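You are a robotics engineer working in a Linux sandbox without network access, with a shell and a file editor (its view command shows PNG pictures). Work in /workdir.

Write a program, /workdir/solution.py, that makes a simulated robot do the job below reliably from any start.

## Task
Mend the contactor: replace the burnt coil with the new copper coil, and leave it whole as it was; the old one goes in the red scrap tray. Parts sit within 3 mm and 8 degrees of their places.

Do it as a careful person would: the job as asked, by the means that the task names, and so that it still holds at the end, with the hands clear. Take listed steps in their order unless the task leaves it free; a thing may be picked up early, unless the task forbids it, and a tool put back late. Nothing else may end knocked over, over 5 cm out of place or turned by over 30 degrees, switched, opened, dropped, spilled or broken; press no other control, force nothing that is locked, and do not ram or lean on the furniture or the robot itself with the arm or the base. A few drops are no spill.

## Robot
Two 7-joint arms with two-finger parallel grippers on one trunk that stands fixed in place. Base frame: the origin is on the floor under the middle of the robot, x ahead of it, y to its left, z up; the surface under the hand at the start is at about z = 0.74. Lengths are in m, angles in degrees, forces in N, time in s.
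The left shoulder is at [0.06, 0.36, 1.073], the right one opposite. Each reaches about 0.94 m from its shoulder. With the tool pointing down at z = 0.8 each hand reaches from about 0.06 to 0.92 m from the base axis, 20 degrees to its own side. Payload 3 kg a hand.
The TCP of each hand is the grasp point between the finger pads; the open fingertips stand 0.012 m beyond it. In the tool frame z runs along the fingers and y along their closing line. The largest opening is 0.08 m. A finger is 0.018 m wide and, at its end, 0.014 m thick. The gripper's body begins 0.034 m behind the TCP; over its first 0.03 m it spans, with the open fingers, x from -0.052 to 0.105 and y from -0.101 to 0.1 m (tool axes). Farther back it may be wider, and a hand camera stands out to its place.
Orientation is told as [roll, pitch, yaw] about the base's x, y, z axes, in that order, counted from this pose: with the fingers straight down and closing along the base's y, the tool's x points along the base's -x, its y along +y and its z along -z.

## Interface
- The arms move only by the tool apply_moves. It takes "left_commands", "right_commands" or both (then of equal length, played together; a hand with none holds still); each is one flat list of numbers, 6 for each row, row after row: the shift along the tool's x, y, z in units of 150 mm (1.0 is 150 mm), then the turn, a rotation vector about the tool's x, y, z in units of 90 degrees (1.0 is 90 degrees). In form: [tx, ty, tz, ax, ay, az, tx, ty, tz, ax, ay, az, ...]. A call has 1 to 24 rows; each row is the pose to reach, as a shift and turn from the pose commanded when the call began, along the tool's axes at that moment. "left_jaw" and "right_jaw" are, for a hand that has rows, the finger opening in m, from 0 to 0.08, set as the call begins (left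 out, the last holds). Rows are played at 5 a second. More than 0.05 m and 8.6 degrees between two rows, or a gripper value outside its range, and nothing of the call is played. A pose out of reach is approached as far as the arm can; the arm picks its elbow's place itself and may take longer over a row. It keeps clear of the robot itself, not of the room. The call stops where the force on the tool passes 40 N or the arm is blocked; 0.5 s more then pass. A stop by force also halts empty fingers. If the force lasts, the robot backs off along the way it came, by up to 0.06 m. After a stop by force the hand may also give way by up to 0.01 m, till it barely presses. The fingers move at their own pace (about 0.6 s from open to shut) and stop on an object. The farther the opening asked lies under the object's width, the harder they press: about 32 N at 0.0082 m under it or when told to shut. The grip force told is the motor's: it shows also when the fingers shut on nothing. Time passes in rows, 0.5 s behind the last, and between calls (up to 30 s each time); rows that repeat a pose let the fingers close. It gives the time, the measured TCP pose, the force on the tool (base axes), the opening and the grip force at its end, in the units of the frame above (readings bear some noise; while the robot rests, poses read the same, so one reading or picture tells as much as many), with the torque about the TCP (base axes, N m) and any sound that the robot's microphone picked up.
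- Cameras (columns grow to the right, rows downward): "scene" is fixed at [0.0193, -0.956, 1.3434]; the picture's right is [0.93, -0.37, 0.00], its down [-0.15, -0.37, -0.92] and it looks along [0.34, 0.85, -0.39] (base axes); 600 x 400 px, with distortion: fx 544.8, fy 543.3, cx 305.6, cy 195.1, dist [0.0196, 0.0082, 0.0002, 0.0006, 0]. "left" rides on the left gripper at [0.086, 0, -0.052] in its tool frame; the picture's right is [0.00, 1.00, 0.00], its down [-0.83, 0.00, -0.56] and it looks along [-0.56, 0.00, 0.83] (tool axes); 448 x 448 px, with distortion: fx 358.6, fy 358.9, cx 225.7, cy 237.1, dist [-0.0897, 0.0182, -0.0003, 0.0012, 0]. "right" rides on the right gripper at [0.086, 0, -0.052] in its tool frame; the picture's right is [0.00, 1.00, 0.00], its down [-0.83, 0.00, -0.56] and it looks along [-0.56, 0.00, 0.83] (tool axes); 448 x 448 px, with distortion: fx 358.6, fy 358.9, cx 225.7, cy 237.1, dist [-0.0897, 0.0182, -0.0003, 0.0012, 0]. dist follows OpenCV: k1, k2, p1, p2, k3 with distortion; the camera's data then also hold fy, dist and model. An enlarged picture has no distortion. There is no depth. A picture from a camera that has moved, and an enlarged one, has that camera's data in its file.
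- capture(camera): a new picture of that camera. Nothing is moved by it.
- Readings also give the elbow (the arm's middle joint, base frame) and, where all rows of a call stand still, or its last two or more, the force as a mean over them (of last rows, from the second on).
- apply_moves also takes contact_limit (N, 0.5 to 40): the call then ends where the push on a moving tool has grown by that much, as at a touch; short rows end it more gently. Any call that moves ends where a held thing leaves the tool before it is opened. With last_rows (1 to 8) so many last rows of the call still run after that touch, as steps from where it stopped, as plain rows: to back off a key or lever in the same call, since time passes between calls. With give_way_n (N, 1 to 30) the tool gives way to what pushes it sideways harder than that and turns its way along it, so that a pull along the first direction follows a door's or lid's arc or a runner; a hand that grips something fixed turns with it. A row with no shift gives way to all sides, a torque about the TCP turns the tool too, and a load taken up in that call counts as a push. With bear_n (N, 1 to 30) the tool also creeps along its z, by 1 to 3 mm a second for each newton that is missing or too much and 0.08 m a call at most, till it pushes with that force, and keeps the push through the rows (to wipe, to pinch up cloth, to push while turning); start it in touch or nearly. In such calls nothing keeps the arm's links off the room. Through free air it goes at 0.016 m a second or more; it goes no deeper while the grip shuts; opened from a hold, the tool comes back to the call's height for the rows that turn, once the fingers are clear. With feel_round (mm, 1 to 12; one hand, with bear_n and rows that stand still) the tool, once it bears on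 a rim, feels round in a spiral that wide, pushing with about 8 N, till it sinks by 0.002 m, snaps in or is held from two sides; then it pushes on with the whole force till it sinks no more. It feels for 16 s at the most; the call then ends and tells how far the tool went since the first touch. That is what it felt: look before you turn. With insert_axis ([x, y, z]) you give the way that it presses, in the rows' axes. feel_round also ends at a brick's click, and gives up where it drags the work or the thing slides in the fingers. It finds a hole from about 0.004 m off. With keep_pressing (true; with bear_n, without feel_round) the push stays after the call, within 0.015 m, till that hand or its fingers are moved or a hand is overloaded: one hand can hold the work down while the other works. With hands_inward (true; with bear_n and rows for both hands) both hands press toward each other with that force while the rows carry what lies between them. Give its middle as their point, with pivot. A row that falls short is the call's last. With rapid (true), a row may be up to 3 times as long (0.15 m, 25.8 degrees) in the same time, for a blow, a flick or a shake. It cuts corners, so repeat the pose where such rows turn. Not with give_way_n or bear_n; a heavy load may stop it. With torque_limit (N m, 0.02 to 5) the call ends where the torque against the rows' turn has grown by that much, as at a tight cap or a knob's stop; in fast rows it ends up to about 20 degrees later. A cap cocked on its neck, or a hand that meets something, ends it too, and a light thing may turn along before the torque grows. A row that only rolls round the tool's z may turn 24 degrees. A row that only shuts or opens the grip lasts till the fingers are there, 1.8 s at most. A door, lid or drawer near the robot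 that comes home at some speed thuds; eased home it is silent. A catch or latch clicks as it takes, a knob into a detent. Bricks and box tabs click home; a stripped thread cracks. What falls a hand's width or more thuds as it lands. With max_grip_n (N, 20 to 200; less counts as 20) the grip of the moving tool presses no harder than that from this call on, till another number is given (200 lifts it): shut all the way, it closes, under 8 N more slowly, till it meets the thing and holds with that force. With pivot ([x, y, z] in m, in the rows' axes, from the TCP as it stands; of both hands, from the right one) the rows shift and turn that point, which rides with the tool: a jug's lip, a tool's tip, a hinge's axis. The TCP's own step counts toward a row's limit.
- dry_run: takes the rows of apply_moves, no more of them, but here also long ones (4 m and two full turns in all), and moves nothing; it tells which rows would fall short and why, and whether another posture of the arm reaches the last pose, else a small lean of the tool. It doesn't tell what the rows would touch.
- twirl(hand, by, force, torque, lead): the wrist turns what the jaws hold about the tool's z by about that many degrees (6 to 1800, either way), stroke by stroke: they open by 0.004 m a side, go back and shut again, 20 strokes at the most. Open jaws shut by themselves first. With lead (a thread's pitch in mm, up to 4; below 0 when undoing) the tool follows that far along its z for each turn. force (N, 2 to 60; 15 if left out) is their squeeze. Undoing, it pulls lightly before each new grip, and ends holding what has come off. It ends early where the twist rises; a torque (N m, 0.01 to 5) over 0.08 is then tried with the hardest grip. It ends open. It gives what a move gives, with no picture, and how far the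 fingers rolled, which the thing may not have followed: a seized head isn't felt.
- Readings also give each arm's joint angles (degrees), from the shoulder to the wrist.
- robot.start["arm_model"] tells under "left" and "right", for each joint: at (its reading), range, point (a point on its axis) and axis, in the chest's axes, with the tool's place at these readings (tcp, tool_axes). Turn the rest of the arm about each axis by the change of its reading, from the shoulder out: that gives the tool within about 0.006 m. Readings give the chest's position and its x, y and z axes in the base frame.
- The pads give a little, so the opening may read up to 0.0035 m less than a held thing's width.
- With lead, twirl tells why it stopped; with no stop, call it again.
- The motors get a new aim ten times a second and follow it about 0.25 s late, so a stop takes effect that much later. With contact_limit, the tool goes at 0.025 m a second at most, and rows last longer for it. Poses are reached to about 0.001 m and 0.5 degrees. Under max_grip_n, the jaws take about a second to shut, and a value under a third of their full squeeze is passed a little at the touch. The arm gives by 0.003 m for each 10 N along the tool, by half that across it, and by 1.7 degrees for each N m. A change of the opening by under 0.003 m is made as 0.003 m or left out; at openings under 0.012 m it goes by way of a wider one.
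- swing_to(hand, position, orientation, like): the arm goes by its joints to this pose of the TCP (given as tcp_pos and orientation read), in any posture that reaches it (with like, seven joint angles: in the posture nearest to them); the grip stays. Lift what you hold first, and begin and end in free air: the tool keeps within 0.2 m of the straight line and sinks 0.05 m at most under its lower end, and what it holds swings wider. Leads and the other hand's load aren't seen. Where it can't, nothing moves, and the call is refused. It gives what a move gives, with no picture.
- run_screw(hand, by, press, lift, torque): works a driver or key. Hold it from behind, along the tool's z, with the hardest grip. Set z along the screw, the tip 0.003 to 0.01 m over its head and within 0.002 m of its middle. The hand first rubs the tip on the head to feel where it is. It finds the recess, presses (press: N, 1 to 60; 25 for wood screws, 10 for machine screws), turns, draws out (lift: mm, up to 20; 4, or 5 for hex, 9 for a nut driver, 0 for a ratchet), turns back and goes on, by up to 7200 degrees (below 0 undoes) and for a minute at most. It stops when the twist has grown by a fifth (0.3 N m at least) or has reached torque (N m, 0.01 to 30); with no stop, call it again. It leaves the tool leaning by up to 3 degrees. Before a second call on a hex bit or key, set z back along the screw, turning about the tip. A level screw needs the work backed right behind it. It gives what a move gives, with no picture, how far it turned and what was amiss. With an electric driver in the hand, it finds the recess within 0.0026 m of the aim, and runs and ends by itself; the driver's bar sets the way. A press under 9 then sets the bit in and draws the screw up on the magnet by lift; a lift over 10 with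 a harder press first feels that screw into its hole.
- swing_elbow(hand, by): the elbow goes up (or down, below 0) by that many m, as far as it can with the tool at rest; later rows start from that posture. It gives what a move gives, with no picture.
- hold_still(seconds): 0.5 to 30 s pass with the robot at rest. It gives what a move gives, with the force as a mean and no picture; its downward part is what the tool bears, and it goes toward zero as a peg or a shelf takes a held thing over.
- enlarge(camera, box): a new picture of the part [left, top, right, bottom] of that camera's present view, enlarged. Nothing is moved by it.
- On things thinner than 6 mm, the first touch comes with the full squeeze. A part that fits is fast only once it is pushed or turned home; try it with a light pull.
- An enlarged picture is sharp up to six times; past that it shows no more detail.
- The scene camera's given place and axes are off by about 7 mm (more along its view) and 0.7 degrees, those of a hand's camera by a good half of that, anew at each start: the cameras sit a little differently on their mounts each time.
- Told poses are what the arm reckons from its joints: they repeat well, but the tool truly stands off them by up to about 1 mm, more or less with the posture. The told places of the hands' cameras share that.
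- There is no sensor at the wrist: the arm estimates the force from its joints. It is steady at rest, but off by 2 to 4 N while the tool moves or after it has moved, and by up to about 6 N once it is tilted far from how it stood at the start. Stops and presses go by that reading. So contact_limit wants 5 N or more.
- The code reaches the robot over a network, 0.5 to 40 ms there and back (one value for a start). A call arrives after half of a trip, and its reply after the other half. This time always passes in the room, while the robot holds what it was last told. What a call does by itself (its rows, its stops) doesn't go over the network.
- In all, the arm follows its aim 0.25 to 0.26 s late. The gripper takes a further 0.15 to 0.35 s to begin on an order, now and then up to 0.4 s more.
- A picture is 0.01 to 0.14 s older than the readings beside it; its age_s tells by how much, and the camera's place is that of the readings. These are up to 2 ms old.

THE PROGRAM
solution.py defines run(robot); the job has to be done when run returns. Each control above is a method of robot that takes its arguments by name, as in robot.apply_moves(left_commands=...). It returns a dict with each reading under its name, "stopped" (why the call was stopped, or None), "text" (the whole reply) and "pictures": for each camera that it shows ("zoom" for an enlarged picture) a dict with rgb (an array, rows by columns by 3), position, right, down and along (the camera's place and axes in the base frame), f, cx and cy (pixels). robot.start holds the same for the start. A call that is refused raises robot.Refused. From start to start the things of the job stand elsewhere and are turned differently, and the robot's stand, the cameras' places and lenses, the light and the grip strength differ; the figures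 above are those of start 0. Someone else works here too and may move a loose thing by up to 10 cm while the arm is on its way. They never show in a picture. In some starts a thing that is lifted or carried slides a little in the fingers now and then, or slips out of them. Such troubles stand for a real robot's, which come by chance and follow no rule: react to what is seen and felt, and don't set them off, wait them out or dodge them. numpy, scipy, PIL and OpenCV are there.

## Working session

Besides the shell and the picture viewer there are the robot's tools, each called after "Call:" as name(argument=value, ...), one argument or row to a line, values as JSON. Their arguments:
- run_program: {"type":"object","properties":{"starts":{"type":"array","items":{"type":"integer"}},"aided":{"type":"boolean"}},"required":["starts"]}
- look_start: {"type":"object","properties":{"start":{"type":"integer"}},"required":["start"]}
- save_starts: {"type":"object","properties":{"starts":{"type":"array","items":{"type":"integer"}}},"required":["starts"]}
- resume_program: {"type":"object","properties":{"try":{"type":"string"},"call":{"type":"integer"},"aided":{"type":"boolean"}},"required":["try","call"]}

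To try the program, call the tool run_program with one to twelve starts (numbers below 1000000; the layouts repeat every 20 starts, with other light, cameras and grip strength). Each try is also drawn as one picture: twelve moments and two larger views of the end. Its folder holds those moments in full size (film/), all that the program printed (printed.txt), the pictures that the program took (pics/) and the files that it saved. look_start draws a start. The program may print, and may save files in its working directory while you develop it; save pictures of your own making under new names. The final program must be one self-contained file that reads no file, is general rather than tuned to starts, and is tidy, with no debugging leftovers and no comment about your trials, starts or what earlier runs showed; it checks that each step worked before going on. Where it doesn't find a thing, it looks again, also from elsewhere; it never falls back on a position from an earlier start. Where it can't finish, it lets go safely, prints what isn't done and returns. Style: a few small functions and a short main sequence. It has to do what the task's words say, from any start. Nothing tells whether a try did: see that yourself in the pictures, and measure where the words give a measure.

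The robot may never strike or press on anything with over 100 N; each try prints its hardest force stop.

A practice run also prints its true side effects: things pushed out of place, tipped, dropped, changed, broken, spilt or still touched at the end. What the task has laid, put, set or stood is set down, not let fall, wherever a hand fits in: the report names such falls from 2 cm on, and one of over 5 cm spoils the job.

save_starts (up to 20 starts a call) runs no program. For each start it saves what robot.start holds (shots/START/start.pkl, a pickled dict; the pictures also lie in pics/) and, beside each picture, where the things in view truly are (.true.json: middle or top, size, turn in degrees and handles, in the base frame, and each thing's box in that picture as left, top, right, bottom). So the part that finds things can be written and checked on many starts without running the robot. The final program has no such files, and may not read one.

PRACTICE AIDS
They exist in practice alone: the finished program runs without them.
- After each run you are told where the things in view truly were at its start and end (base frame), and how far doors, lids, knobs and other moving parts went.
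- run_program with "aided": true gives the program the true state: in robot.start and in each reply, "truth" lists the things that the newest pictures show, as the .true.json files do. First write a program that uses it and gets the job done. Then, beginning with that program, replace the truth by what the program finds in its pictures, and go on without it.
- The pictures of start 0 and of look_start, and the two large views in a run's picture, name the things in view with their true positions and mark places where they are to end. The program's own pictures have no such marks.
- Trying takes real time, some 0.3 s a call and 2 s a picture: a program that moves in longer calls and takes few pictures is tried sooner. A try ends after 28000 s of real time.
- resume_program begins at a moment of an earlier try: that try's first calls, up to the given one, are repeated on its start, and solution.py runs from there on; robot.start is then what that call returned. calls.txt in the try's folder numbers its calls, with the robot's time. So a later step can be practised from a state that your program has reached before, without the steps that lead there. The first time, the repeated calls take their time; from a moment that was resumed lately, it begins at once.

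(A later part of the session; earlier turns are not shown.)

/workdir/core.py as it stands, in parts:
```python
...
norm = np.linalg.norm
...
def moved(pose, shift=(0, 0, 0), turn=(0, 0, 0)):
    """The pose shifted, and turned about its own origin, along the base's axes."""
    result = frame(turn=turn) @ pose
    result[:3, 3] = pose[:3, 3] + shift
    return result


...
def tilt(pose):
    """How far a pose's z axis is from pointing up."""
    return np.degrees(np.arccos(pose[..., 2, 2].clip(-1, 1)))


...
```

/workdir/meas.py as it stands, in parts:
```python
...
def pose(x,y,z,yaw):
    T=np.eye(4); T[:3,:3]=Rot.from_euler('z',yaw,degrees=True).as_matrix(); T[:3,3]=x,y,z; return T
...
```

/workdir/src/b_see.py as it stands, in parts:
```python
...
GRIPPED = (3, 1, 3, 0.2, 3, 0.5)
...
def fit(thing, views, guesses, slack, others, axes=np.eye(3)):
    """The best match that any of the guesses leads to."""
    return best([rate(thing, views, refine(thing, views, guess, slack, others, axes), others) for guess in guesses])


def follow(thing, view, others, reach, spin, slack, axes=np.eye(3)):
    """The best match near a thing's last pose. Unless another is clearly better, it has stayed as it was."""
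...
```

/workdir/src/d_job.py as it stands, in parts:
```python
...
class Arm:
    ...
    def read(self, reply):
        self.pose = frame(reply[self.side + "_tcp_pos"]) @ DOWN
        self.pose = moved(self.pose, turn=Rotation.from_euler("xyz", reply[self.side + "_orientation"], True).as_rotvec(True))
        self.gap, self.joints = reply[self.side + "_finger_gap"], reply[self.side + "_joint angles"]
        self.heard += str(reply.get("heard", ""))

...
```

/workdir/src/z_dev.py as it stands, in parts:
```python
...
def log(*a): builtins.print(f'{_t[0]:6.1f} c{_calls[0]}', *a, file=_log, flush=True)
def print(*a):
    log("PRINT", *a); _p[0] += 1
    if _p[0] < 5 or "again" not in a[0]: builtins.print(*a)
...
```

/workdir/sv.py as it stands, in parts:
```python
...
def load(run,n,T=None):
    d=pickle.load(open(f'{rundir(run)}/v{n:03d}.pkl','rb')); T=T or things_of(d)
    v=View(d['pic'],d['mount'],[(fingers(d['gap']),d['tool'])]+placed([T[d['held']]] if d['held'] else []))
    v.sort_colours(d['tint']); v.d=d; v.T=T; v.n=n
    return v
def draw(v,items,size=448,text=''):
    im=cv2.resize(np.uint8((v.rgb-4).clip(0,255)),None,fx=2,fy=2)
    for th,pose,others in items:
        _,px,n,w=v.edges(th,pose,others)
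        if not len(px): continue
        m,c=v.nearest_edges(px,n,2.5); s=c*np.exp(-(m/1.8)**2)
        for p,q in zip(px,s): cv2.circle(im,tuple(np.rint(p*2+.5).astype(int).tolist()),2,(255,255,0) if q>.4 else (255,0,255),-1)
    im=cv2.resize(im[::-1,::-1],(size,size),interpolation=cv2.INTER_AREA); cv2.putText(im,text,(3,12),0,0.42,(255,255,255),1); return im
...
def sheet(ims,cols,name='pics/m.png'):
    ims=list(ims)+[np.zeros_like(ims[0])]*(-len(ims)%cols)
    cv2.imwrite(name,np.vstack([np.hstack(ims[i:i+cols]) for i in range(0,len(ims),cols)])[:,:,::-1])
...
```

```bash
cd /workdir && cat src/a_model.py src/b_see.py
```

```text
"""Mend the contactor: take it apart, scrap the burnt coil, fit the new one and close it again.

The left arm does the work. Things are found by fitting the edges of small box models to the
hand camera's pictures, and every move is checked against a height map of the bench.
Poses are 4 x 4 matrices in the base frame; lengths are in m and angles in degrees.
"""
import collections
import functools
import itertools

import cv2
import numpy as np
from scipy import ndimage
from scipy.optimize import least_squares
from scipy.spatial.transform import Rotation

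BENCH = 0.74
MM = 0.001
UP = np.array([0.0, 0.0, 1.0])
inv = np.linalg.inv
norm = np.linalg.norm


class Mishap(Exception):
    """A step did not work; look again and go on."""


class Stuck(Exception):
    """The job cannot be finished."""


# ---------------------------------------------------------------- geometry

def frame(position=(0, 0, 0), turn=(0, 0, 0)):
    pose = np.eye(4)
    pose[:3, :3] = Rotation.from_rotvec(turn, degrees=True).as_matrix()
    pose[:3, 3] = position
    return pose


def moved(pose, shift=(0, 0, 0), turn=(0, 0, 0)):
    """The pose shifted, and turned about its own origin, along the base's axes."""
    result = frame(turn=turn) @ pose
    result[:3, 3] = pose[:3, 3] + shift
    return result


def carried(pose, points):
    """Points given in a pose's axes (or in those of a stack of poses), in the base frame."""
    return points @ pose[..., :3, :3].swapaxes(-1, -2) + pose[..., None, :3, 3]


def turn_between(a, b):
    return Rotation.from_matrix(b[..., :3, :3] @ a[..., :3, :3].swapaxes(-1, -2)).as_rotvec(degrees=True)


def tilt(pose):
    """How far a pose's z axis is from pointing up."""
    return np.degrees(np.arccos(pose[..., 2, 2].clip(-1, 1)))


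def differ(a, b, shift, turn):
    return norm(a[:3, 3] - b[:3, 3]) > shift or norm(turn_between(a, b)) > turn


def grid(*axes):
    return np.stack(np.meshgrid(*axes, indexing="ij"), -1).reshape(-1, len(axes))


def lattice(reach, step):
    """Points about the origin, out to the given reach along x, y and z."""
    return grid(*[np.arange(-round(r / step), round(r / step) + 1) * step for r in reach])


def spun(pose, angles, axis=UP):
    return [moved(pose, turn=axis * angle) for angle in angles]


def box(half_x, half_y, foot, top, x=0, y=0):
    """A box as its low and high corner, from sizes in mm."""
    return MM * np.array([[x - half_x, y - half_y, foot], [x + half_x, y + half_y, top]])


def corners(solid):
    return grid(*solid.T)


def skin(solid, step):
    """Points spread over the faces of a box."""
    points = grid(*[np.linspace(a, b, int((b - a) / step) + 2) for a, b in solid.T])
    return points[((points == solid[0]) | (points == solid[1])).any(1)]


def box_edges(solid):
    return [(a, b) for a, b in itertools.combinations(np.unique(corners(solid), axis=0), 2) if (a != b).sum() == 1]


def circle_edges(radius, z, x=0, y=0):
    angles = np.linspace(0, 2 * np.pi, int(2.5 * radius) + 4)
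    points = MM * np.c_[x + radius * np.cos(angles), y + radius * np.sin(angles), np.full_like(angles, z)]
    return list(zip(points, points[1:]))


def hidden(points, eye, solids, pose):
    """Which points the boxes at that pose hide from the eye."""
    start = carried(inv(pose), points)[:, None]
    ray = carried(inv(pose), eye[None]) - start + 1e-12
    a, b = (solids[:, 0] + 1e-4 - start) / ray, (solids[:, 1] - 1e-4 - start) / ray
    return (np.minimum(a, b).max(2).clip(0) < np.maximum(a, b).min(2).clip(None, 1)).any(1)


# ---------------------------------------------------------------- the things

GREEN, BLUE, RED, COPPER, GREY = range(5)


class Thing:
    """A rigid thing, drawn from its foot up with x along its length; its pose is that of its middle.

    solids: boxes that it fills. edges: lines that show on it. colours: the least share of it
    that shows in each of its colours. seat: height of its foot over the bench when fitted. grip: height of the TCP over its foot.
    rests: its own directions that can point down when it lies still.
    """

    def __init__(self, name, colours, solids, edges, seat=0, grip=0, squeeze=40, rests=(), wire=0):
        solids = np.array(solids)
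        self.half = (solids[:, 1].max(0) - solids[:, 0].min(0)) / 2
        middle = self.half * UP
        self.name, self.colours, self.squeeze, self.wire = name, colours, squeeze, wire * MM
        self.solids = solids - middle
        self.corners = np.vstack([corners(solid) for solid in self.solids])
        self.seat, self.grip = seat * MM + middle[2], grip * MM - middle[2]
        points, tangents = [], []
        for a, b in edges:
            count = max(1, round(norm(b - a) / 0.0025))
            points += [a + (b - a) * (i + 0.5) / count - middle for i in range(count)]
            tangents += [(b - a) / norm(b - a)] * count
        self.points, self.tangents = np.array(points), np.array(tangents)
        self.rests = [self.resting(down) for down in ((0, 0, -1), *rests)]
        self.radius = norm(self.half[:2])
        self.pose, self.sure = None, False

    def nearest(self, pose, last):
        """Of the poses in which it looks the same, one that lies as its rests do and is least turned from the last."""
        if self.wire and pose[2, 2] < 0:
            pose = pose @ frame(turn=(180, 0, 0))
        return min([pose, pose @ frame(turn=UP * 180)],
                   key=lambda same: (np.rint(1.5 * same[2, :2].sum()), norm(turn_between(same, last))))

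    def resting(self, down):
        """Its pose over the origin when it lies with that direction down."""
        rest = frame(turn=Rotation.align_vectors([-UP], [down])[0].as_rotvec(degrees=True))
        return moved(rest, -UP * carried(rest, self.corners)[:, 2].min())


def outlines(*boxes):
    return [edge for solid in boxes for edge in box_edges(solid)]


def make_things():
    """The fixed base, the tray, the burnt coil, and the parts in the order in which they are fitted."""
    sides = (-1, 1)
    on_sides = [(0, 1, 0), (1, 0, 0)]
    plate = [box(57.4, 39.4, 0, 3), box(38.7, 27.7, 3, 12), box(34, 23, 12, 19), box(6, 8, 19, 34)]
    plate += [box(4, 8, 19, 34, x=24 * s) for s in sides]
    tray = [box(54, 64, 0, 4)] + [box(1, 64, 4, 29, x=53 * s) for s in sides]
    tray += [box(54, 1, 4, 29, y=63 * s) for s in sides]
    flanges = [box(17.9, 19.9, 0, 3), box(17.9, 19.9, 25, 28)]
    coil_edges = outlines(*flanges, box(6.5, 8.5, 0, 0), box(6.5, 8.5, 28, 28))
    coil_edges += [edge for a in sides for b in sides for edge in circle_edges(2, 28, 14 * a, 16 * b)]
    coil = dict(solids=flanges + [box(16, 18, 3, 25)], edges=coil_edges, seat=19, grip=21, rests=on_sides + [UP])
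    spring = [box(13, 4, 0, 14), box(4, 13, 0, 14), box(9.2, 9.2, 0, 14)]
    spring_edges = circle_edges(11.8, 12.9) + circle_edges(11.8, 1.1)
    core = [box(28, 8, 22, 34), box(6, 8, 0, 22)] + [box(4, 8, 0, 22, x=24 * s) for s in sides]
    carrier = [box(31.7, 14.9, 0, 16), box(5, 4, 16, 28)]
    carrier_marks = [box(3, 14, 17.2, 17.2, x=x) for x in (-24, -13, 13, 24)] + [box(28.5, 8.5, 0, 0)]
    hood = [box(37.7, 26.7, 0, 80)]
    hood_marks = [box(35, 6, 80.4, 80.4, y=19 * s) for s in sides] + [box(7.5, 6.5, 80, 80), box(34.7, 23.7, 0, 0)]
    hood_marks += [box(4.5, 0, 62.3, 72.5, x, 26.8 * s) for x in (-27, -9, 9, 27) for s in sides]
    return (
        Thing("base", {GREY: 0.5}, plate, outlines(*plate)),
        Thing("scrap tray", {RED: 0.3}, tray, outlines(box(54.3, 64.3, 1, 1), box(54, 64, 29, 29))),
        Thing("burnt coil", {GREY: 0.3}, **coil),
        [Thing("new coil", {COPPER: 0.02, GREY: 0.1}, **coil),
         Thing("spring", {GREY: 0.15}, spring, spring_edges, 47, 14, 20, on_sides[:1], wire=1),
         Thing("core", {GREY: 0.15}, core, outlines(*core), 39, 37, 40, on_sides + [UP]),
         Thing("carrier", {BLUE: 0.25, COPPER: 0}, carrier, outlines(*carrier, *carrier_marks), 67, 14, 25,
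               on_sides + [(0, 0.68, 0.73), (0.41, 0, 0.91)]),
         Thing("hood", {GREY: 0.6}, hood, outlines(*hood, *hood_marks), 12, 63, 40, on_sides + [UP])])


def closed_contactor(base, hood):
    """The base and the hood as one thing."""
    solids = [*(base.solids[:2] + base.half * UP), *(hood.solids + hood.seat * UP)]
    marks = [box(35, 6, 92.4, 92.4, y=19 * s) for s in (-1, 1)] + [box(7.5, 6.5, 92, 92)]
    return Thing("contactor", {GREY: 0.6, BLUE: 0.002}, solids, outlines(*solids, *marks))


def fingers(gap):
    """The two fingers as boxes in the tool's axes."""
    half = gap / 2 / MM
    return np.array([solid for s in (-1, 1) for solid in (box(9, 7, -7, 12, y=s * (half + 7)),
                                                          box(11, 13, -36, -7, y=s * (half + 14)))])


# ---------------------------------------------------------------- seeing

# How far a fit may stray: mm along, and degrees about, three axes.
STAYED = (1.5, 1.5, 0.4, 0.2, 0.4, 3)
RESTING = (9, 9, 0.2, 0.1, 0.1, 9)
GRIPPED = (3, 1, 3, 0.2, 3, 0.5)
FREE = (9, 9, 9, 15, 15, 15)

# Turns some 20 degrees apart, for a part that lies askew; half a turn about its z is the same.
TUMBLES = [frame(turn=UP * yaw) @ frame(turn=(lean, 0, 0)) @ frame(turn=UP * spin) for lean in range(0, 181, 18)
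           for yaw in np.linspace(0, 360, 1 + int(19 * np.sin(np.radians(lean))), endpoint=False) for spin in range(0, 180, 18)]

Match = collections.namedtuple("Match", "coloured support share pose")


def placed(things):
    return [(thing.solids, thing.pose) for thing in things]


class View:
    """One picture of the hand camera, with its colours sorted and its edges brought out."""

    def __init__(self, picture, mount, riders):
        self.mount = mount      # the camera's error on its mount, shared by all views
        self.riders = riders    # the fingers and what they hold: pairs of boxes and their pose
        self.told = frame(picture["position"])
        self.told[:3, :3] = np.c_[picture["right"], picture["down"], picture["along"]]
        self.f, self.centre = picture["f"], np.array([picture["cx"], picture["cy"]])
        self.rgb = picture["rgb"].astype(np.float32) + 4
        self.size = np.array(self.rgb.shape[1::-1])
        soft = cv2.GaussianBlur(np.sqrt(self.rgb), (0, 0), 0.8)
        self.slope = (cv2.Sobel(soft, -1, 1, 0) + 1j * cv2.Sobel(soft, -1, 0, 1)) / 8
        self.faint = max(0.15, 2.5 * np.median(norm(self.slope, axis=2)))
        self.lines = (self.slope ** 2).sum(2)
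        self.power = (abs(self.slope) ** 2).sum(2)
        self.tint = np.log(cv2.GaussianBlur(self.rgb, (0, 0), 1.2))
        self.tint = self.tint[..., [0, 2]] - self.tint[..., 1:2]

    def sort_colours(self, bench_tint):
        red, blue = np.moveaxis(self.tint - bench_tint, 2, 0)
        kinds = [np.hypot(red, blue) < 0.1, (blue > 0.3) & (red < 0.1), (red > 0.5) & (blue < -0.2), red > 0.7]
        self.colour = np.select(kinds, [GREEN, BLUE, COPPER, RED], GREY)

    @property
    def camera(self):
        return self.told @ self.mount

    def project(self, points):
        seen = carried(inv(self.camera), points)
        return seen[..., :2] / seen[..., 2:].clip(0.01) * self.f + self.centre

    def on_level(self, pixel, z):
        """Where a pixel's ray meets that height."""
        camera = self.camera
        ray = camera[:3, :3] @ np.r_[(pixel - self.centre) / self.f, 1]
        return camera[:3, 3] + ray * (z - camera[2, 3]) / ray[2]

    def at(self, image, pixels):
        """An image's values at these pixels; zero outside it."""
        column, row = np.moveaxis(np.rint(pixels).clip(-1, self.size).astype(int) + 1, -1, 0)
        return np.pad(image, 1)[row, column]

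    def edges(self, thing, pose, others=()):
        """The points of a thing's edges that show: their places, pixels, normals and weights.

        A normal is a complex number, one pixel long, or longer where the edge is very near.
        """
        points, tangents = carried(pose, thing.points), thing.tangents @ pose[:3, :3].T
        eye, weights = self.camera[:3, 3], 1
        if thing.wire:
            points, tangents, weights = self.wire_edges(thing, pose, points, tangents)
        pixels = self.project(points)
        along = (self.project(points + tangents * 1e-4) - pixels) @ [1, 1j] + 1e-12
        weights = weights * norm(np.cross(tangents, points - eye), axis=1) / norm(points - eye, axis=1)
        shown = (weights > 0.3) & ((pixels > 3) & (pixels < self.size - 4)).all(1)
        for solids, place in [(thing.solids, pose)] * (not thing.wire) + self.in_front(thing) + placed(others):
            shown &= ~hidden(points, eye, solids, place)
        coarseness = (0.4 * MM * self.f / norm(points - eye, axis=1)).clip(1)
        return points[shown], pixels[shown], (1j * along / abs(along) * coarseness)[shown], weights[shown]

    def wire_edges(self, thing, pose, points, tangents):
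        """Both sides of a spring's end turns. Its outline counts in full, the rest of the nearer turn by half."""
        eye = self.camera[:3, 3]
        aside = np.cross(tangents, points - eye)
        aside *= thing.wire / norm(aside, axis=1)[:, None]
        points = np.vstack([points + aside, points - aside])
        weights = 0.5 * np.tile(thing.points[:, 2] * (pose[:3, 2] @ (eye - pose[:3, 3])) > 0, 2)
        weights[cv2.convexHull(np.float32(self.project(points)), returnPoints=False)] = 1
        return points, np.vstack([tangents] * 2), weights

    def in_front(self, thing):
        return [rider for rider in self.riders if rider[0] is not thing.solids]

    def cover(self, placed, margin=0):
        """The pixels that boxes cover, from pairs of boxes and their pose."""
        mask = np.zeros(self.rgb.shape[:2], np.uint8)
        for solids, pose in placed:
            for solid in solids:
                outline = self.project(carried(pose, corners(solid))).clip(-5000, 5000)
                cv2.fillConvexPoly(mask, cv2.convexHull(np.rint(outline).astype(np.int32)), 1)
        return cv2.dilate(mask, np.ones((2 * margin + 1,) * 2, np.uint8)) > 0

    def unclaimed(self, others):
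        """1 where no edge of the other things runs, else 0."""
        mask = np.ones(self.rgb.shape[:2], np.uint8)
        for other in others:
            points, pixels, normals, _ = self.edges(other, other.pose, [o for o in others if o is not other])
            reach = 0.0013 * self.f / norm(points - self.camera[:3, 3], axis=1) / abs(normals)
            for pixel, half in zip(pixels, np.c_[-normals.imag, normals.real] * reach[:, None]):
                cv2.line(mask, *[tuple(np.rint(pixel + s * half).astype(int).tolist()) for s in (-1, 1)], 0, 3)
        return mask

    def nearest_edges(self, pixels, normals, reach):
        """How far along each normal the nearest clear edge lies, and how clear it is (0 to 1)."""
        offsets = np.arange(-reach - 0.5, reach + 0.75, 0.5)
        places = (pixels @ [1, 1j])[:, None] + normals[:, None] * offsets
        lines, power = (ndimage.map_coordinates(a, [places.imag, places.real], order=1, mode="nearest")
                        for a in (self.lines, self.power))
        across = (lines * (normals.conj() / normals)[:, None]).real
        clear = across.clip(0) / (power + self.faint ** 2)
        peak = (across[:, 1:-1] > across[:, :-2]) & (across[:, 1:-1] >= across[:, 2:])
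        liking = peak * clear[:, 1:-1] * across[:, 1:-1].clip(0) ** 0.2 * np.exp(-(offsets[1:-1] / reach) ** 2)
        rows, best = np.arange(len(pixels)), liking.argmax(1) + 1
        left, middle, right = (across[rows, best + k] for k in (-1, 0, 1))
        fine = 0.25 * (right - left) / (2 * middle - left - right).clip(1e-9)
        return offsets[best] + fine.clip(-0.25, 0.25), clear[rows, best] * peak[rows, best - 1]


def search(thing, views, shapes, places, others, count):
    """The few best poses among those made of every shape (a pose about the origin) at every place."""
    middle = places.mean(0)
    scores = np.zeros((len(shapes), len(places)))
    for view in views:
        free = view.unclaimed(others)
        blur = max(1.3, 0.6 * MM * view.f / norm(middle - view.camera[:3, 3]))
        lines, power = (ndimage.gaussian_filter(image * free, blur) for image in (view.lines, view.power))
        shifts = (2 * np.rint((view.project(places) - view.project(middle[None])) / 2)).astype(int).clip(-300, 300)
        field = np.pad(lines / (power + view.faint ** 2), 300).astype(np.complex64)
        shifts, spread = np.unique(shifts @ [1, field.shape[1]], return_inverse=True)
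        for k, shape in enumerate(shapes):
            _, pixels, normals, weights = view.edges(thing, moved(shape, middle))
            cells = np.rint(pixels + 300).astype(int) @ [1, field.shape[1]]
            match = (weights * normals.conj() / normals).astype(np.complex64) @ field.take(cells[:, None] + shifts)
            scores[k] += match.real[spread] - 0.2 * weights.sum()
    found = []
    for k in np.argsort(-scores.max(1)):
        pose = moved(shapes[k], places[scores[k].argmax()])
        if all(differ(pose, other, 0.005, 12) for other in found):
            found.append(pose)
        if len(found) == count:
            break
    return found


def refine(thing, views, guess, slack, others, axes=np.eye(3)):
    """Fits the edges; slack is how far the pose may stray along (mm) and about (degrees) each of the axes."""
    slack = np.r_[np.multiply(slack[:3], MM), np.radians(slack[3:])]
    change = np.zeros(6)
    pose = guess
    for reach in (6, 5, 4, 3, 2.5, 2):
        slopes, misses, trust = [], [], []
        for view in views:
            points, pixels, normals, weights = view.edges(thing, pose, others)
            miss, clear = view.nearest_edges(pixels, normals, reach)
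            push = np.stack([((view.project(points + 1e-4 * a) - pixels) @ [1, 1j] / normals).real / 1e-4 for a in axes.T], 1)
            slopes.append(np.c_[push, np.cross((points - pose[:3, 3]) @ axes, push)] * slack)
            misses.append(miss)
            trust.append(clear * weights)
        slopes, misses, trust = np.vstack(slopes), np.concatenate(misses), np.concatenate(trust)
        step = np.zeros(6)
        for _ in range(4):
            weighted = slopes.T * trust / (1 + ((misses - slopes @ step) / (reach / 3)) ** 2) / 2
            step = np.linalg.solve(weighted @ slopes + np.eye(6), weighted @ misses - change)
        change += step
        pose = moved(guess, axes @ (change * slack)[:3], axes @ np.degrees(change * slack)[3:])
    return pose


def rate(thing, views, pose, others):
    """Whether a thing's colours show at a pose, how much edge speaks for it, and what share of its edges."""
    support, weight, colours = 0, 1e-9, np.zeros(5)
    for view in views:
        _, pixels, normals, weights = view.edges(thing, pose, others)
        miss, clear = view.nearest_edges(pixels, normals, 2.5)
        weights = weights * view.at(view.unclaimed(others), pixels)
        support += weights @ (clear * np.exp(-(miss / 1.8) ** 2))
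        weight += weights.sum()
        shape = view.cover([(thing.solids, pose)]) & ~view.cover(view.in_front(thing))
        colours += np.bincount(view.colour[shape], minlength=5)
    coloured = all(colours[kind] >= least * colours.sum() for kind, least in thing.colours.items())
    return Match(coloured, support - 0.3 * weight, support / max(weight, 15), pose)


def best(matches):
    return max(matches, key=lambda match: match[:2])


def fit(thing, views, guesses, slack, others, axes=np.eye(3)):
    """The best match that any of the guesses leads to."""
    return best([rate(thing, views, refine(thing, views, guess, slack, others, axes), others) for guess in guesses])


def follow(thing, view, others, reach, spin, slack, axes=np.eye(3)):
    """The best match near a thing's last pose. Unless another is clearly better, it has stayed as it was."""
    stayed = fit(thing, [view], [thing.pose], np.minimum(slack, STAYED), others, axes)
    shapes = spun(moved(thing.pose, -thing.pose[:3, 3]), range(-12, 13, 3), spin)
    guesses = search(thing, [view], shapes, thing.pose[:3, 3] + lattice(reach, MM) @ axes.T, others, 3)
    shifted = fit(thing, [view], guesses, slack, others, axes)
    margin = 0.06 + 0.025 * norm((shifted.pose - thing.pose)[:3, 3]) / MM
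    better = shifted.support > stayed.support + margin * abs(stayed.support) and shifted.share > stayed.share
    return shifted if better else stayed


def seen(match, least=0.5):
    return match.coloured and match.share > least


def blobs(thing, view, others, count):
    """Where patches of a thing's size and colours lie that nothing known accounts for."""
    known = view.cover(placed(others), 2)
    blind = view.cover(view.riders, 8)
    own = np.isin(view.colour, list(thing.colours)) & ~known & ~blind
    width = thing.half.mean() * view.f / (view.camera[2, 3] - BENCH)
    standing_out = ndimage.gaussian_filter(np.float32(own), 0.6 * width) - ndimage.gaussian_filter(np.float32(own | blind), 1.3 * width)
    rows, columns = np.nonzero((standing_out == ndimage.maximum_filter(standing_out, int(2 * width))) & (standing_out > 0.05))
    best = np.argsort(-standing_out[rows, columns])[:count]
    return [view.on_level(np.array([columns[k], rows[k]]), BENCH + thing.half[2]) for k in best]


def solve_mount(whole, looks):
    """The camera's error on its mount and the contactor's pose, from its corners' pixels in several views."""
    slack = np.array([5 * MM] * 3 + [0.4] * 3 + [1, 1, 90])

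    def unpack(x):
        x = x * slack
        return frame(x[:3], x[3:6]), moved(whole.pose, (x[6], x[7], 0), UP * x[8])

    def misses(x):
        mount, pose = unpack(x)
        errors = [x]
        for view, look in looks.items():
            seen = carried(inv(view.told @ mount) @ pose, whole.corners)
            error = (seen[:, :2] - (look - view.centre) / view.f * seen[:, 2:]) / MM
            errors += [error.mean(0) / 0.5, (error - error.mean(0)).ravel() / 0.2 / len(error) ** 0.5]
        return np.concatenate(errors)

    return unpack(least_squares(misses, np.zeros(9), loss="soft_l1", f_scale=3).x)
```

```bash
cd /workdir && cat src/c_plan.py src/z_dev.py; cat sv.py off.py ver.py rep.sh
```

```text
# ---------------------------------------------------------------- planning

DOWN = frame(turn=(0, 180, 0))      # the tool with its fingers straight down
HALF_TURN = frame(turn=(0, 0, 180))
HAND = np.vstack([skin(solid, 0.012) for solid in (
    box(21, 102, -50, -34), box(32, 102, -105, -50), box(10, 102, -115, -60, x=-42), box(55, 55, -230, -105),
    box(45, 85, -150, -110, x=45))] + [
    MM * np.array([[x, y, z] for x, z in ((98, -50), (105, -68), (87, -52), (76, -58), (62, -72), (46, -82))
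                   for y in (-13, 0, 13)])])

Grip = collections.namedtuple("Grip", "number tool width cost fits")


class Reach:
    """The arm's joints, to tell which poses it reaches with room to spare."""

    def __init__(self, start):
        model = start["arm_model"]["left"]
        chest, tool = frame(start["chest position"]), frame(model["tcp"])
        chest[:3, :3], tool[:3, :3] = np.transpose(start["chest axes"]), np.transpose(model["tool_axes"])
        self.points, self.axes = carried(chest, np.array(model["point"])), model["axis"] @ chest[:3, :3].T
        self.tool, self.at = chest @ tool, np.radians(model["at"])
        self.low, self.high = np.transpose(model["range"]) + [[15, 10, 15, 32, 15, 6, 14], [-15, -10, -15, -14, -15, -10, -14]]
        self.shoulder = self.points[0, :2]

    def bearing(self, pose):
        x, y = pose[:2, 3] - self.shoulder
        return np.degrees(np.arctan2(y, x))

    def wrist(self, pose):
        """Where the wrist is for a pose, seen from above and counted from the shoulder."""
        return (pose[:3, 3] - 0.2 * pose[:3, 2])[:2] - self.shoulder

    def twist(self, pose):
        """How far the tool is turned about the vertical from the middle of the wrist's range."""
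        return (np.degrees(np.arctan2(-pose[0, 1], pose[1, 1])) - self.bearing(pose) + 225) % 360 - 180

    def posture(self, pose):
        """The joint angles for a pose with the elbow up, or None if they come near their limits."""
        if not 0.3 < norm(self.wrist(pose)) < 0.8:
            return None
        angles = np.radians([-self.bearing(pose), 25, 0, 125, 0, 30, self.twist(pose) - 45])
        for _ in range(40):
            link, lines = np.eye(4), []
            for axis, point, angle in zip(self.axes, self.points, angles - self.at):
                lines.append((link[:3, :3] @ axis, link[:3, :3] @ point + link[:3, 3]))
                joint = np.eye(4)
                joint[:3, :3] = cv2.Rodrigues(axis * angle)[0]
                joint[:3, 3] = point - joint[:3, :3] @ point
                link = link @ joint
            tool, (axes, points) = link @ self.tool, np.swapaxes(lines, 0, 1)
            miss = np.r_[pose[:3, 3] - tool[:3, 3], np.radians(turn_between(tool, pose)), -angles[2]]
            if norm(miss) < 0.001:
                angles = np.degrees(angles)
                return angles if ((self.low < angles) & (angles < self.high)).all() else None
            slopes = np.vstack([np.cross(axes, tool[:3, 3] - points).T, axes.T, np.eye(7)[2]])
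            step = np.linalg.solve(slopes.T @ slopes + 1e-4 * np.eye(7), slopes.T @ miss)
            angles += step / max(1, abs(step).max() / 0.3)
        return None

    def works_at(self, pose):
        """Whether it reaches the pose and the one from which it comes down to it."""
        return self.posture(pose) is not None and self.posture(moved(pose, 0.06 * UP)) is not None

    def passes(self, start, goal):
        """Whether it reaches all along the way from one pose to the other."""
        return all(self.posture(moved(pose, 0.03 * UP)) is not None for pose in self.line(start, goal)[3::4])

    def line(self, start, goal):
        """Poses from one to the other that keep the wrist in easy reach and turn the way that the wrist can."""
        headings = [self.twist(pose) + self.bearing(pose) - 45 for pose in (start, goal)]
        leans = [moved(pose, turn=-UP * heading) for pose, heading in zip((start, goal), headings)]
        shift, turn, lean = goal[:3, 3] - start[:3, 3], headings[1] - headings[0], turn_between(*leans)
        limits = [0.39, 0.7, norm(self.wrist(start)), norm(self.wrist(goal))]
        poses = []
        for part in np.linspace(0, 1, int(max(norm(shift) / 0.015, (abs(turn) + norm(lean)) / 6)) + 2):
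            pose = moved(moved(leans[0], part * shift, part * lean), turn=UP * (headings[0] + part * turn))
            out = self.wrist(pose)
            pose[:2, 3] += out * (norm(out).clip(min(limits), max(limits)) / norm(out) - 1)
            poses.append(pose)
        return np.array(poses)


class Chart:
    """Where the bench is bare, cell by cell.

    Whatever else stands there, the leaflet above all, is a steep hill that rises from
    the foot that it turns to the middle of the work; its other sides are cliffs.
    """

    CELL, CORNER, SHAPE = 0.0025, np.array([-0.1, -0.7]), (480, 600)

    def __init__(self, views, things, middle):
        cells = grid(*[np.arange(n) for n in self.SHAPE]) * self.CELL + self.CORNER
        bare = np.zeros(len(cells), bool)
        for view in views:
            bench = (view.colour == GREEN) | view.cover(placed(things), 6)
            bare |= view.at(bench, view.project(np.c_[cells, np.full(len(cells), BENCH)]))
        labels, _ = ndimage.label(ndimage.binary_closing(ndimage.binary_opening(bare.reshape(self.SHAPE)), iterations=2))
        bare = labels == np.bincount(labels[labels > 0]).argmax()
        outline = np.argwhere(bare)
        air = self.filled(np.vstack([outline, self.index(np.array([[0, -0.3], [0, 0.3]]))])) & ~self.filled(outline)
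        flat = bare | ndimage.binary_dilation(air, iterations=3)
        outward = np.stack(np.gradient(ndimage.gaussian_filter(np.float32(flat), 4)), -1)
        inward = (middle - cells).reshape(*self.SHAPE, 2)
        facing = (outward * inward).sum(2) > 0.4 * norm(outward, axis=2) * norm(inward, axis=2)
        solid = ndimage.binary_fill_holes(flat)
        sides = solid & ~ndimage.binary_erosion(solid) & ~facing
        feet = flat & ~ndimage.binary_erosion(flat) & ~sides
        raised, rise = ~flat | (self.distance(sides) < 0.025), -2 * self.CELL * np.hypot(*np.mgrid[-1:2, -1:2])
        heights = np.where(feet, 0, 0.28)
        for _ in range(56):
            heights = np.where(raised, ndimage.grey_erosion(heights, structure=rise), heights)
        self.room, self.hills = self.distance(~bare), BENCH + raised * heights

    def distance(self, cells):
        return ndimage.distance_transform_edt(~cells) * self.CELL

    def index(self, points):
        return np.rint((points[..., :2] - self.CORNER) / self.CELL).astype(np.int32).clip(0, np.subtract(self.SHAPE, 1))

    def at(self, image, points):
        return image[tuple(np.moveaxis(self.index(points), -1, 0))]

    def filled(self, cells):
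        return cv2.fillConvexPoly(np.zeros(self.SHAPE, np.uint8), cv2.convexHull(np.int32(cells[:, ::-1])), 1) > 0


class Ground:
    """The heights of the bench and of the given things on it."""

    def __init__(self, chart, things):
        self.chart = chart
        heights = chart.hills.copy()
        for thing in things:
            points = carried(thing.pose, np.vstack([skin(solid, 0.002) for solid in thing.solids]))
            np.maximum.at(heights, tuple(chart.index(points).T), points[:, 2])
        self.heights = ndimage.grey_dilation(heights, footprint=ndimage.generate_binary_structure(2, 1))
        self.widened = ndimage.grey_dilation(heights, 7)

    def headroom(self, tools, gap, load=None):
        """How far each of these tool poses could sink before the hand, or its load, comes too close."""
        tips = np.vstack([skin(solid, 0.005) for solid in fingers(gap)])
        rooms = []
        for points, heights in ((tips, self.heights), (HAND, self.widened), (load, self.widened)):
            if points is not None:
                points = carried(tools, points)
                rooms.append((points[..., 2] - self.chart.at(heights, points)).min(-1))
        return np.min(rooms, 0)

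    def clears(self, tools, grip):
        return self.headroom(tools, opening(grip)) > 1.2 * MM


def opening(grip):
    return min(0.08, grip.width + 0.014)


@functools.cache
def grips(part):
    """Ways to hold a part, as the tool's pose in its axes, the plainest first.

    Only those that take it straight from above, across its short side, are used to fit it.
    """
    top = max(high[2] for low, high in part.solids if high[1] == part.half[1] or high[0] == part.half[0])
    half = np.r_[part.half[:2], (top + part.half[2]) / 2]
    heart, depth = UP * (top - half[2]), top - part.grip
    found = []
    ways = list(itertools.product((0, 180, 90, 270), range(-175, 181, 5), range(-2, 5)))
    for yaw, lean, extra in ways + [(yaw, 0, 0) for yaw in range(0, 360, 30) if part.wire and yaw % 90]:
        axes = frame(turn=UP * yaw) @ DOWN @ frame(turn=(0, lean, 0))
        back = -axes[:3, 2]
        skin_at = (half / abs(back).clip(1e-9)).min()
        out = skin_at - depth + 3 * MM * extra
        if max(0, ((part.corners - heart) @ back).max() - 0.028) <= out <= skin_at + 5.1 * MM:
            cost = abs(lean) / 2 + 2 * abs(extra) + (8 if yaw % 180 and not part.wire else 0)
            found.append(Grip(len(found), moved(axes, heart + out * back), np.ptp(part.corners @ axes[:3, 1]), cost, cost == 0))
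    return sorted(found, key=lambda grip: grip.cost)


def level(tool):
    """Whether the tool points down well enough to work on the bench."""
    return tool[2, 2] < -0.55 and abs(tool[2, 1]) < 0.6


@functools.cache
def stages(part):
    """The ways to lay a part on the bench, nearest to upright first.

    Each comes with the grips that can lay it so, and those of them that take it on toward being fitted.
    """
    found, onward = [], {grip.number for grip in grips(part) if grip.fits}
    for rest in part.rests:
        able = [grip for grip in grips(part) if level(rest @ grip.tool) and
                carried(rest @ grip.tool, np.vstack([HAND, *map(corners, fingers(opening(grip)))]))[:, 2].min() > 1.3 * MM]
        found.append((rest, able, [grip for grip in able if grip.number in onward]))
        onward |= {grip.number for grip in able}
    return found



# ================================================================ development harness (not in the final program)
import pickle, time, builtins, traceback, zlib
np.set_printoptions(suppress=True, legacy='1.25')
_log = open('log.txt', 'w'); _truth = {}; _job = [None]; _t = [0]; _n = [0]; _calls = [0]; _t0 = time.process_time()
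_log2 = open('moves.txt', 'w')
_CPU, _CALLS = 200, 330
_NAME = {'hood': 'contactor hood', 'carrier': 'blue contact carrier', 'core': 'moving core', 'spring': 'return spring', 'burnt coil': 'burnt coil', 'new coil': 'copper coil', 'scrap tray': 'red scrap tray'}
def log(*a): builtins.print(f'{_t[0]:6.1f} c{_calls[0]}', *a, file=_log, flush=True)
def print(*a):
    log("PRINT", *a); _p[0] += 1
    if _p[0] < 5 or "again" not in a[0]: builtins.print(*a)
_p = [0]
def _pp(T): return f'{np.round(T[:3,3]*1000,1).tolist()} yaw {np.degrees(np.arctan2(T[1,0],T[0,0])):.1f} tilt {tilt(T):.1f}'
def _err(th, T=None):
    T = th.pose if T is None else T; t = _truth.get(_NAME.get(th.name))
    if not t: return _pp(T)
    c = t.get('centre') or t['top'][:2] + [0.755]
    return f"{_pp(T)} | err {np.round((T[:3,3]-c)*1000,1).tolist()} true yaw {t['yaw']} tilt {t.get('tilt')}"
class _Robot:
    def __init__(s, r): s.r = r; s.start = r.start; s.Refused = r.Refused; s.odd = False; s.note(r.start)
    def note(s, rep):
        _t[0] = rep.get('time', _t[0])
        for t in rep.get('truth') or []:
            o = _truth.get(t['name']); j = _job[0]
            if o and 'centre' in o and 'centre' not in t: continue
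            held = j and j.held and _NAME[j.held.name] == t['name']
            if o and 'centre' in o and not held and np.abs(np.subtract(o['centre'], t['centre'])).max() > 0.0025 and t['name'] != 'leaflet':
                log('     truth moved', t['name'], o['centre'], '->', t['centre'], t['yaw'], t['tilt'])
            _truth[t['name']] = t
    def __getattr__(s, k):
        def call(**a):
            if time.process_time() - _t0 > _CPU or _calls[0] > _CALLS: raise SystemExit(0)
            rep = getattr(s.r, k)(**a); _calls[0] += 1; s.note(rep)
            if k != 'enlarge':
                c = a.get('left_commands') or [0] * 6
                builtins.print(_calls[0], rep.get('time'), {q: v for q, v in a.items() if 'commands' not in q}, len(c) // 6, np.round(np.array(c[-6:]) * ([150] * 3 + [90] * 3), 1).tolist(), rep['left_tcp_pos'], rep['left_orientation'], rep['left_ft_force'], rep['left_finger_gap'], rep['left_grasp_force'], rep['left_joint angles'], rep['left_elbow'][2], rep['stopped'], file=_log2, flush=True)
                ex = [l[:130] for l in rep['text'].split('\n') if not l.startswith(('left', 'right', 'time', 'chest', 'stops so far', 'hardest press')) and 'changed by as much' not in l]
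                if ex: log('     txt', ex, rep['left_tcp_pos'], rep['left_finger_gap'])
                q = rep['left_joint angles']
                if k == 'swing_elbow' or abs(q[2]) > 60 and not s.odd: log('     ODD posture', k, q, rep['left_elbow'])
                s.odd = abs(q[2]) > 60
            else: s.pic = rep['pictures']['zoom']
            return rep
        return call
def _wrap(cls, name, before=None, after=None):
    f = getattr(cls, name)
    def g(*a, **k):
        if before: before(*a, **k)
        r = f(*a, **k)
        if after: after(r, *a, **k)
        return r
    setattr(cls, name, g)
def _looked(v, j):
    v.n = _n[0]; _n[0] += 1
    pickle.dump(dict(pic=j.robot.pic, mount=j.mount.copy(), tint=j.tint, tool=j.arm.pose, gap=j.arm.gap, held=j.held and j.held.name, poses={t.name: t.pose for t in j.things}, truth=dict(_truth)), open(f'v{v.n:03d}.pkl', 'wb'))
_wrap(Job, '__init__', after=lambda r, j, rb: _job.__setitem__(0, j))
_wrap(Job, 'look', after=_looked)
_wrap(Job, 'get_bearings', after=lambda r, j: (log('mount', np.round(j.mount[:3, 3] * 1000, 1), np.round(turn_between(np.eye(4), j.mount), 2), 'hood', _err(j.hood)), pickle.dump(j.chart, open('chart.pkl', 'wb')) if 0 else None))
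_wrap(Job, 'plan', after=lambda r, j, p, w, *a, **k: None if a else log('PLAN', p.name, w, '->', r[2], 'cost', r[0].cost, _pp(r[1]), 'cpu', round(time.process_time() - _t0)) if r else log('PRINT NO PLAN', p.name, w))
_wrap(Job, 'find', before=lambda j, t, *a: log('FIND', t.name), after=lambda r, j, t, *a: log('  found', t.name, _err(t)))
_wrap(Job, 'inspect', after=lambda m, j, t, p: log('  inspect v%d' % (_n[0] - 1), np.round(p, 3), int(m.coloured), round(m.support), round(m.share, 2), _err(t, m.pose)))
_wrap(Job, 'lower', after=lambda r, j, p, *a: log('  lower short', round(r * 1000, 1), 'xy', np.round((j.held.pose - p)[:2, 3] * 1000, 1), _err(j.held)))
_follow = follow
def follow(thing, view, *a):
    m = _follow(thing, view, *a)
    log('  follow v%d' % view.n, thing.name, 'HELD' if thing is _job[0].held else '', int(m.coloured), round(m.support), round(m.share, 2), 'd', np.round((m.pose - thing.pose)[:3, 3] * 1000, 1), _err(thing, m.pose)); return m
_run = run
def run(robot):
    try: _run(_Robot(robot))
    except Exception: log(traceback.format_exc()); raise
    finally: log('END cpu', round(time.process_time() - _t0), {k: (t.get('centre'), t['yaw'], t.get('tilt')) for k, t in _truth.items() if k in _NAME.values()})
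import pickle,glob,numpy as np,cv2,time,sys
exec(open('core.py').read())
np.set_printoptions(suppress=True, legacy='1.25')
PAL=np.array([[0,160,0],[0,0,255],[255,0,0],[255,140,0],[230,230,230],[40,40,40]],np.uint8)
def things_of(d):
    base,tray,burnt,parts=make_things(); T={t.name:t for t in [base,tray,burnt,*parts]}
    for k,t in T.items(): t.pose=d['poses'][k]
    return T
def rundir(r): return r if '/' in r else glob.glob(f'runs/{r}*')[0]
def load(run,n,T=None):
    d=pickle.load(open(f'{rundir(run)}/v{n:03d}.pkl','rb')); T=T or things_of(d)
    v=View(d['pic'],d['mount'],[(fingers(d['gap']),d['tool'])]+placed([T[d['held']]] if d['held'] else []))
    v.sort_colours(d['tint']); v.d=d; v.T=T; v.n=n
    return v
def draw(v,items,size=448,text=''):
    im=cv2.resize(np.uint8((v.rgb-4).clip(0,255)),None,fx=2,fy=2)
    for th,pose,others in items:
        _,px,n,w=v.edges(th,pose,others)
        if not len(px): continue
        m,c=v.nearest_edges(px,n,2.5); s=c*np.exp(-(m/1.8)**2)
        for p,q in zip(px,s): cv2.circle(im,tuple(np.rint(p*2+.5).astype(int).tolist()),2,(255,255,0) if q>.4 else (255,0,255),-1)
    im=cv2.resize(im[::-1,::-1],(size,size),interpolation=cv2.INTER_AREA); cv2.putText(im,text,(3,12),0,0.42,(255,255,255),1); return im
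def allitems(v):
    ts=[t for t in v.T.values() if t.pose is not None]
    return [(t,t.pose,[o for o in ts if o is not t]) for t in ts]
def sheet(ims,cols,name='pics/m.png'):
    ims=list(ims)+[np.zeros_like(ims[0])]*(-len(ims)%cols)
    cv2.imwrite(name,np.vstack([np.hstack(ims[i:i+cols]) for i in range(0,len(ims),cols)])[:,:,::-1])
def yaw_of(T): return np.degrees(np.arctan2(T[1,0],T[0,0]))
def pp(T): return f'{np.round(T[:3,3]*1000,1).tolist()} yaw {yaw_of(T):.1f} tilt {tilt(T):.1f}'
if __name__=='__main__':
    flags=[a for a in sys.argv[1:] if a.startswith('-')]; args=[a for a in sys.argv[1:] if not a.startswith('-')]
    ims=[]; run=None; todo=[]
    for a in args:
        if '_' in a: run=a
        else: todo.append((run,int(a)))
    size=600 if len(todo)<=2 else 448 if len(todo)<=6 else 336
    for run,n in todo:
        v=load(run,n); ims.append(draw(v,[] if '-p' in flags else allitems(v),size,f'{run} v{n}'))
        if '-c' in flags: ims.append(cv2.resize(PAL[v.colour][::-1,::-1],(size,size)))
    sheet(ims,min(len(ims),3 if size==448 and '-c' not in flags else 4))
from sv import *
import re
class FakeRobot:
    def __init__(s,start): s.start=pickle.load(open(f'shots/{start%20}/start.pkl','rb'))
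def job_at(run,n):
    """A Job in the state it had at view n."""
    j=Job(FakeRobot(int(re.search(r'start(\d+)',rundir(run)).group(1))))
    d=pickle.load(open(f'{rundir(run)}/v{n:03d}.pkl','rb'))
    for t in j.things: t.pose=d['poses'][t.name]; t.sure=True
    j.mount[:]=d['mount']; j.tint=d['tint']; j.arm.aim=j.arm.pose=d['tool']; j.arm.gap=d['gap']
    j.views=[load(run,k) for k in range(3)]
    for v in j.views: v.mount=j.mount
    return j
def charted(run,n):
    j=job_at(run,n); d=pickle.load(open(f'{rundir(run)}/v011.pkl','rb')); T=things_of(d)
    j.chart=Chart(j.views,[t for t in T.values() if t.pose is not None],j.base.pose[:2,3]); return j
def show_ground(j,extra=()):
    g=Ground(j.chart,j.others()); im=cv2.applyColorMap(np.uint8(((g.heights-BENCH)/0.15).clip(0,1)*255),cv2.COLORMAP_JET)
    for p in extra:
        for i,k in j.chart.index(p): im[i,k]=255
    cv2.imwrite('pics/m.png',cv2.resize(im[::-1,::-1],None,fx=2,fy=2,interpolation=0))
import glob,sys,re,numpy as np
Z={'copper coil':.773,'return spring':.794,'moving core':.796,'blue contact carrier':.821,'contactor hood':.792}
for r in sorted(sum([glob.glob(f'runs/{a}_*') for a in sys.argv[1:]],[])):
    L=open(r+'/log.txt').read(); e=eval(re.search(r'END cpu \d+ (.*)',L).group(1)); h=e['contactor hood']; out=[]
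    for k,z in Z.items():
        if k not in e: out.append('?'); continue
        c,y,t=e[k]; d=np.linalg.norm(np.array(c)-[*h[0][:2],z])*1000; dy=(y-h[1]+180)%360-180
        if k=='copper coil': dy=(dy+90)%180-90
        out.append(f"{k.split()[-1]} {d:.1f}/{dy:.0f}"+('!!' if d>2.6 or t>4 or (abs(dy)>6 and 'spring' not in k) else ''))
    b=e.get('burnt coil'); tr=e['red scrap tray']
    ok=b and np.hypot(b[0][0]-tr[0][0],b[0][1]-tr[0][1])<0.045 and b[2]<5
    print(r[5:],*out,'' if ok else 'BURNT!!','cpu',re.search(r'END cpu (\d+)',L).group(1),'' if 'is mended' in L else 'NOT DONE')
#!/bin/bash
# short report of a batch
for d in /workdir/runs/$1_*; do echo "== $(basename $d)"; grep -E "PRINT|FIND [^sn]|FIND sp|truth moved|ODD|lower short ([2-9]|1[0-9]|-[1-9])|Error|since the first" $d/log.txt | grep -v "is mended" | cut -c1-${2:-170}; done
```

```bash
cd /workdir && cat > t_feel.py <<'E'
from sv import *
N={'hood': 'contactor hood', 'carrier': 'blue contact carrier', 'core': 'moving core', 'spring': 'return spring', 'burnt coil': 'burnt coil', 'new coil': 'copper coil'}
cases=[('020_start47',46),('022_start52',59),('024_start66',53),('023_start50',21),('022_start56',21),('024_start53',39)]
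ims=[]
for run,n in cases:
    v=load(run,n); h=v.T[v.d['held']]; axes=v.d['tool'][:3,:3]; t=v.d['truth'][N[h.name]]
    print(run,n,h.name,'believed err',np.round((h.pose[:3,3]-t['centre'])*1000,1),'tilt',t['tilt'])
    for reach in [(0.008,0,0.008),(0.008,0,0.018)]:
        t0=time.time(); m=follow(h,v,[],reach,axes[:,1],GRIPPED,axes)
        print('   ',reach,round(m.support),round(m.share,2),np.round((m.pose[:3,3]-t['centre'])*1000,1),round(tilt(m.pose),1),round(time.time()-t0,2))
    tp=moved(h.pose,t['centre']-h.pose[:3,3]); m2=fit(h,[v],[tp],GRIPPED,[],axes); print('    from truth',round(m2.support),round(m2.share,2),np.round((m2.pose[:3,3]-t['centre'])*1000,1),round(tilt(m2.pose),1))
    ims.append(draw(v,[(h,m.pose,[])],448,run))
sheet(ims,3)
E
python t_feel.py
```

```text
020_start47 46 carrier believed err [-0.  -0.3 11.7] tilt 0
    (0.008, 0, 0.008) 37 0.52 [-0.4  4.7  2.4] 4.8 0.06
    (0.008, 0, 0.018) 49 0.58 [-0.5 -1.  -1.3] 2.8 0.06
    from truth 90 0.8 [-0.6 -0.4  0.3] 0.0
022_start52 59 hood believed err [ 0.2 -0.1 11.7] tilt 0
    (0.008, 0, 0.008) 102 0.87 [-0.3  0.2 -0.3] 0.5 0.06
    (0.008, 0, 0.018) 50 0.58 [-0.3 -2.  -0.5] 1.8 0.07
    from truth 102 0.87 [-0.3  0.2 -0.3] 0.5
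024_start66 53 hood believed err [ 1.5 -8.6 13.3] tilt 7
    (0.008, 0, 0.008) 46 0.58 [ 1.1 -1.2  1.3] 4.4 0.05
    (0.008, 0, 0.018) 0 0.3 [  0.9 -12.5  -1.8] 8.3 0.07
    from truth 48 0.59 [ 0.9 -0.6  0.8] 5.1
023_start50 21 core believed err [1.  0.1 4.8] tilt 1
    (0.008, 0, 0.008) 38 0.9 [ 0.8 -1.2 -0.2] 0.9 0.05
    (0.008, 0, 0.018) 37 0.89 [ 0.8 -1.5 -0.4] 1.1 0.06
    from truth 40 0.9 [ 0.6 -0.5  0.1] 1.2
022_start56 21 core believed err [-0.8 -1.5  2.4] tilt 1
    (0.008, 0, 0.008) 30 0.74 [-1.1 -3.6 -2.4] 0.2 0.06
    (0.008, 0, 0.018) 29 0.74 [-1.1 -3.7 -2.5] 0.2 0.06
    from truth 35 0.82 [-1.2 -2.   0.1] 1.0
024_start53 39 spring believed err [-0.4  0.   3. ] tilt 0
    (0.008, 0, 0.008) 17 0.67 [-0.7 -4.9 -3.9] 7.9 0.04
    (0.008, 0, 0.018) 16 0.65 [-0.6 -5.3 -4.1] 7.6 0.04
    from truth 19 0.76 [ 0.1 -0.2 -0.2] 0.5
```

```bash
cd /workdir && cat > t_feel2.py <<'E'
from sv import *
import re
N={'hood': 'contactor hood', 'carrier': 'blue contact carrier', 'core': 'moving core', 'spring': 'return spring', 'burnt coil': 'burnt coil', 'new coil': 'copper coil'}
out=[]
for r in sorted(sum([glob.glob(f'runs/{a}_*') for a in sys.argv[1:]],[])):
    for n in re.findall(r'follow v(\d+) [a-z ]+ HELD',open(r+'/log.txt').read()):
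        d=pickle.load(open(f'{r}/v{int(n):03d}.pkl','rb')); t=d['truth'].get(N[d['held']])
        if not t or 'centre' not in t: continue
        e=(d['poses'][d['held']][:3,3]-t['centre'])*1000
        out.append((r,int(n),d['held'],e,t['tilt'],tilt(d['poses'][d['held']])))
pickle.dump(out,open('held.pkl','wb'))
print(len(out))
for o in out:
    if abs(o[3][2])>1.8 or norm(o[3][:2])>2.2: print(o[0][5:],o[1],o[2],np.round(o[3],1),o[4],round(o[5]))
E
python t_feel2.py 017 018 019 020 021 022 023 024
```

```text
829
018_start12 45 carrier [0.2 0.6 1.8] 0 0
019_start16 21 core [-0.   0.9  2.1] 1 0
020_start44 33 burnt coil [-0.  -2.4  0.5] 0 0
020_start47 46 carrier [-0.  -0.3 11.7] 0 0
020_start47 47 carrier [-0.6  4.5  1.5] 3 0
021_start41 38 new coil [-0.9 -2.8  0.3] 0 0
022_start52 59 hood [ 0.2 -0.1 11.7] 0 0
022_start56 21 core [-0.8 -1.5  2.4] 1 0
022_start58 46 new coil [ 3.7 -1.6 -9.4] 80 90
023_start50 21 core [1.  0.1 4.8] 1 0
023_start50 55 core [ 0.3 -2.   3.2] 6 0
023_start53 59 core [-0.2  0.3  2.1] 0 0
023_start53 61 core [-0.3 -1.3  1.9] 0 0
023_start53 70 core [-0.   0.7  1.9] 0 0
023_start53 79 core [0.9 0.3 1.9] 0 1
023_start53 80 core [ 0.3 -0.4  2.2] 0 0
023_start53 81 core [-1.4  0.3  1.9] 1 0
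023_start53 96 core [-0.6  0.1  2. ] 0 1
023_start53 98 core [-0.7 -0.6  1.9] 0 0
024_start53 39 spring [-0.4  0.   3. ] 0 0
024_start58 47 new coil [  3.3  -1.8 -10.5] 81 90
024_start58 75 hood [ 0.2  1.  -1.8] 0 0
024_start66 53 hood [ 1.5 -8.6 13.3] 7 1
024_start68 62 hood [-0.1 -0.   1.9] 0 0
```

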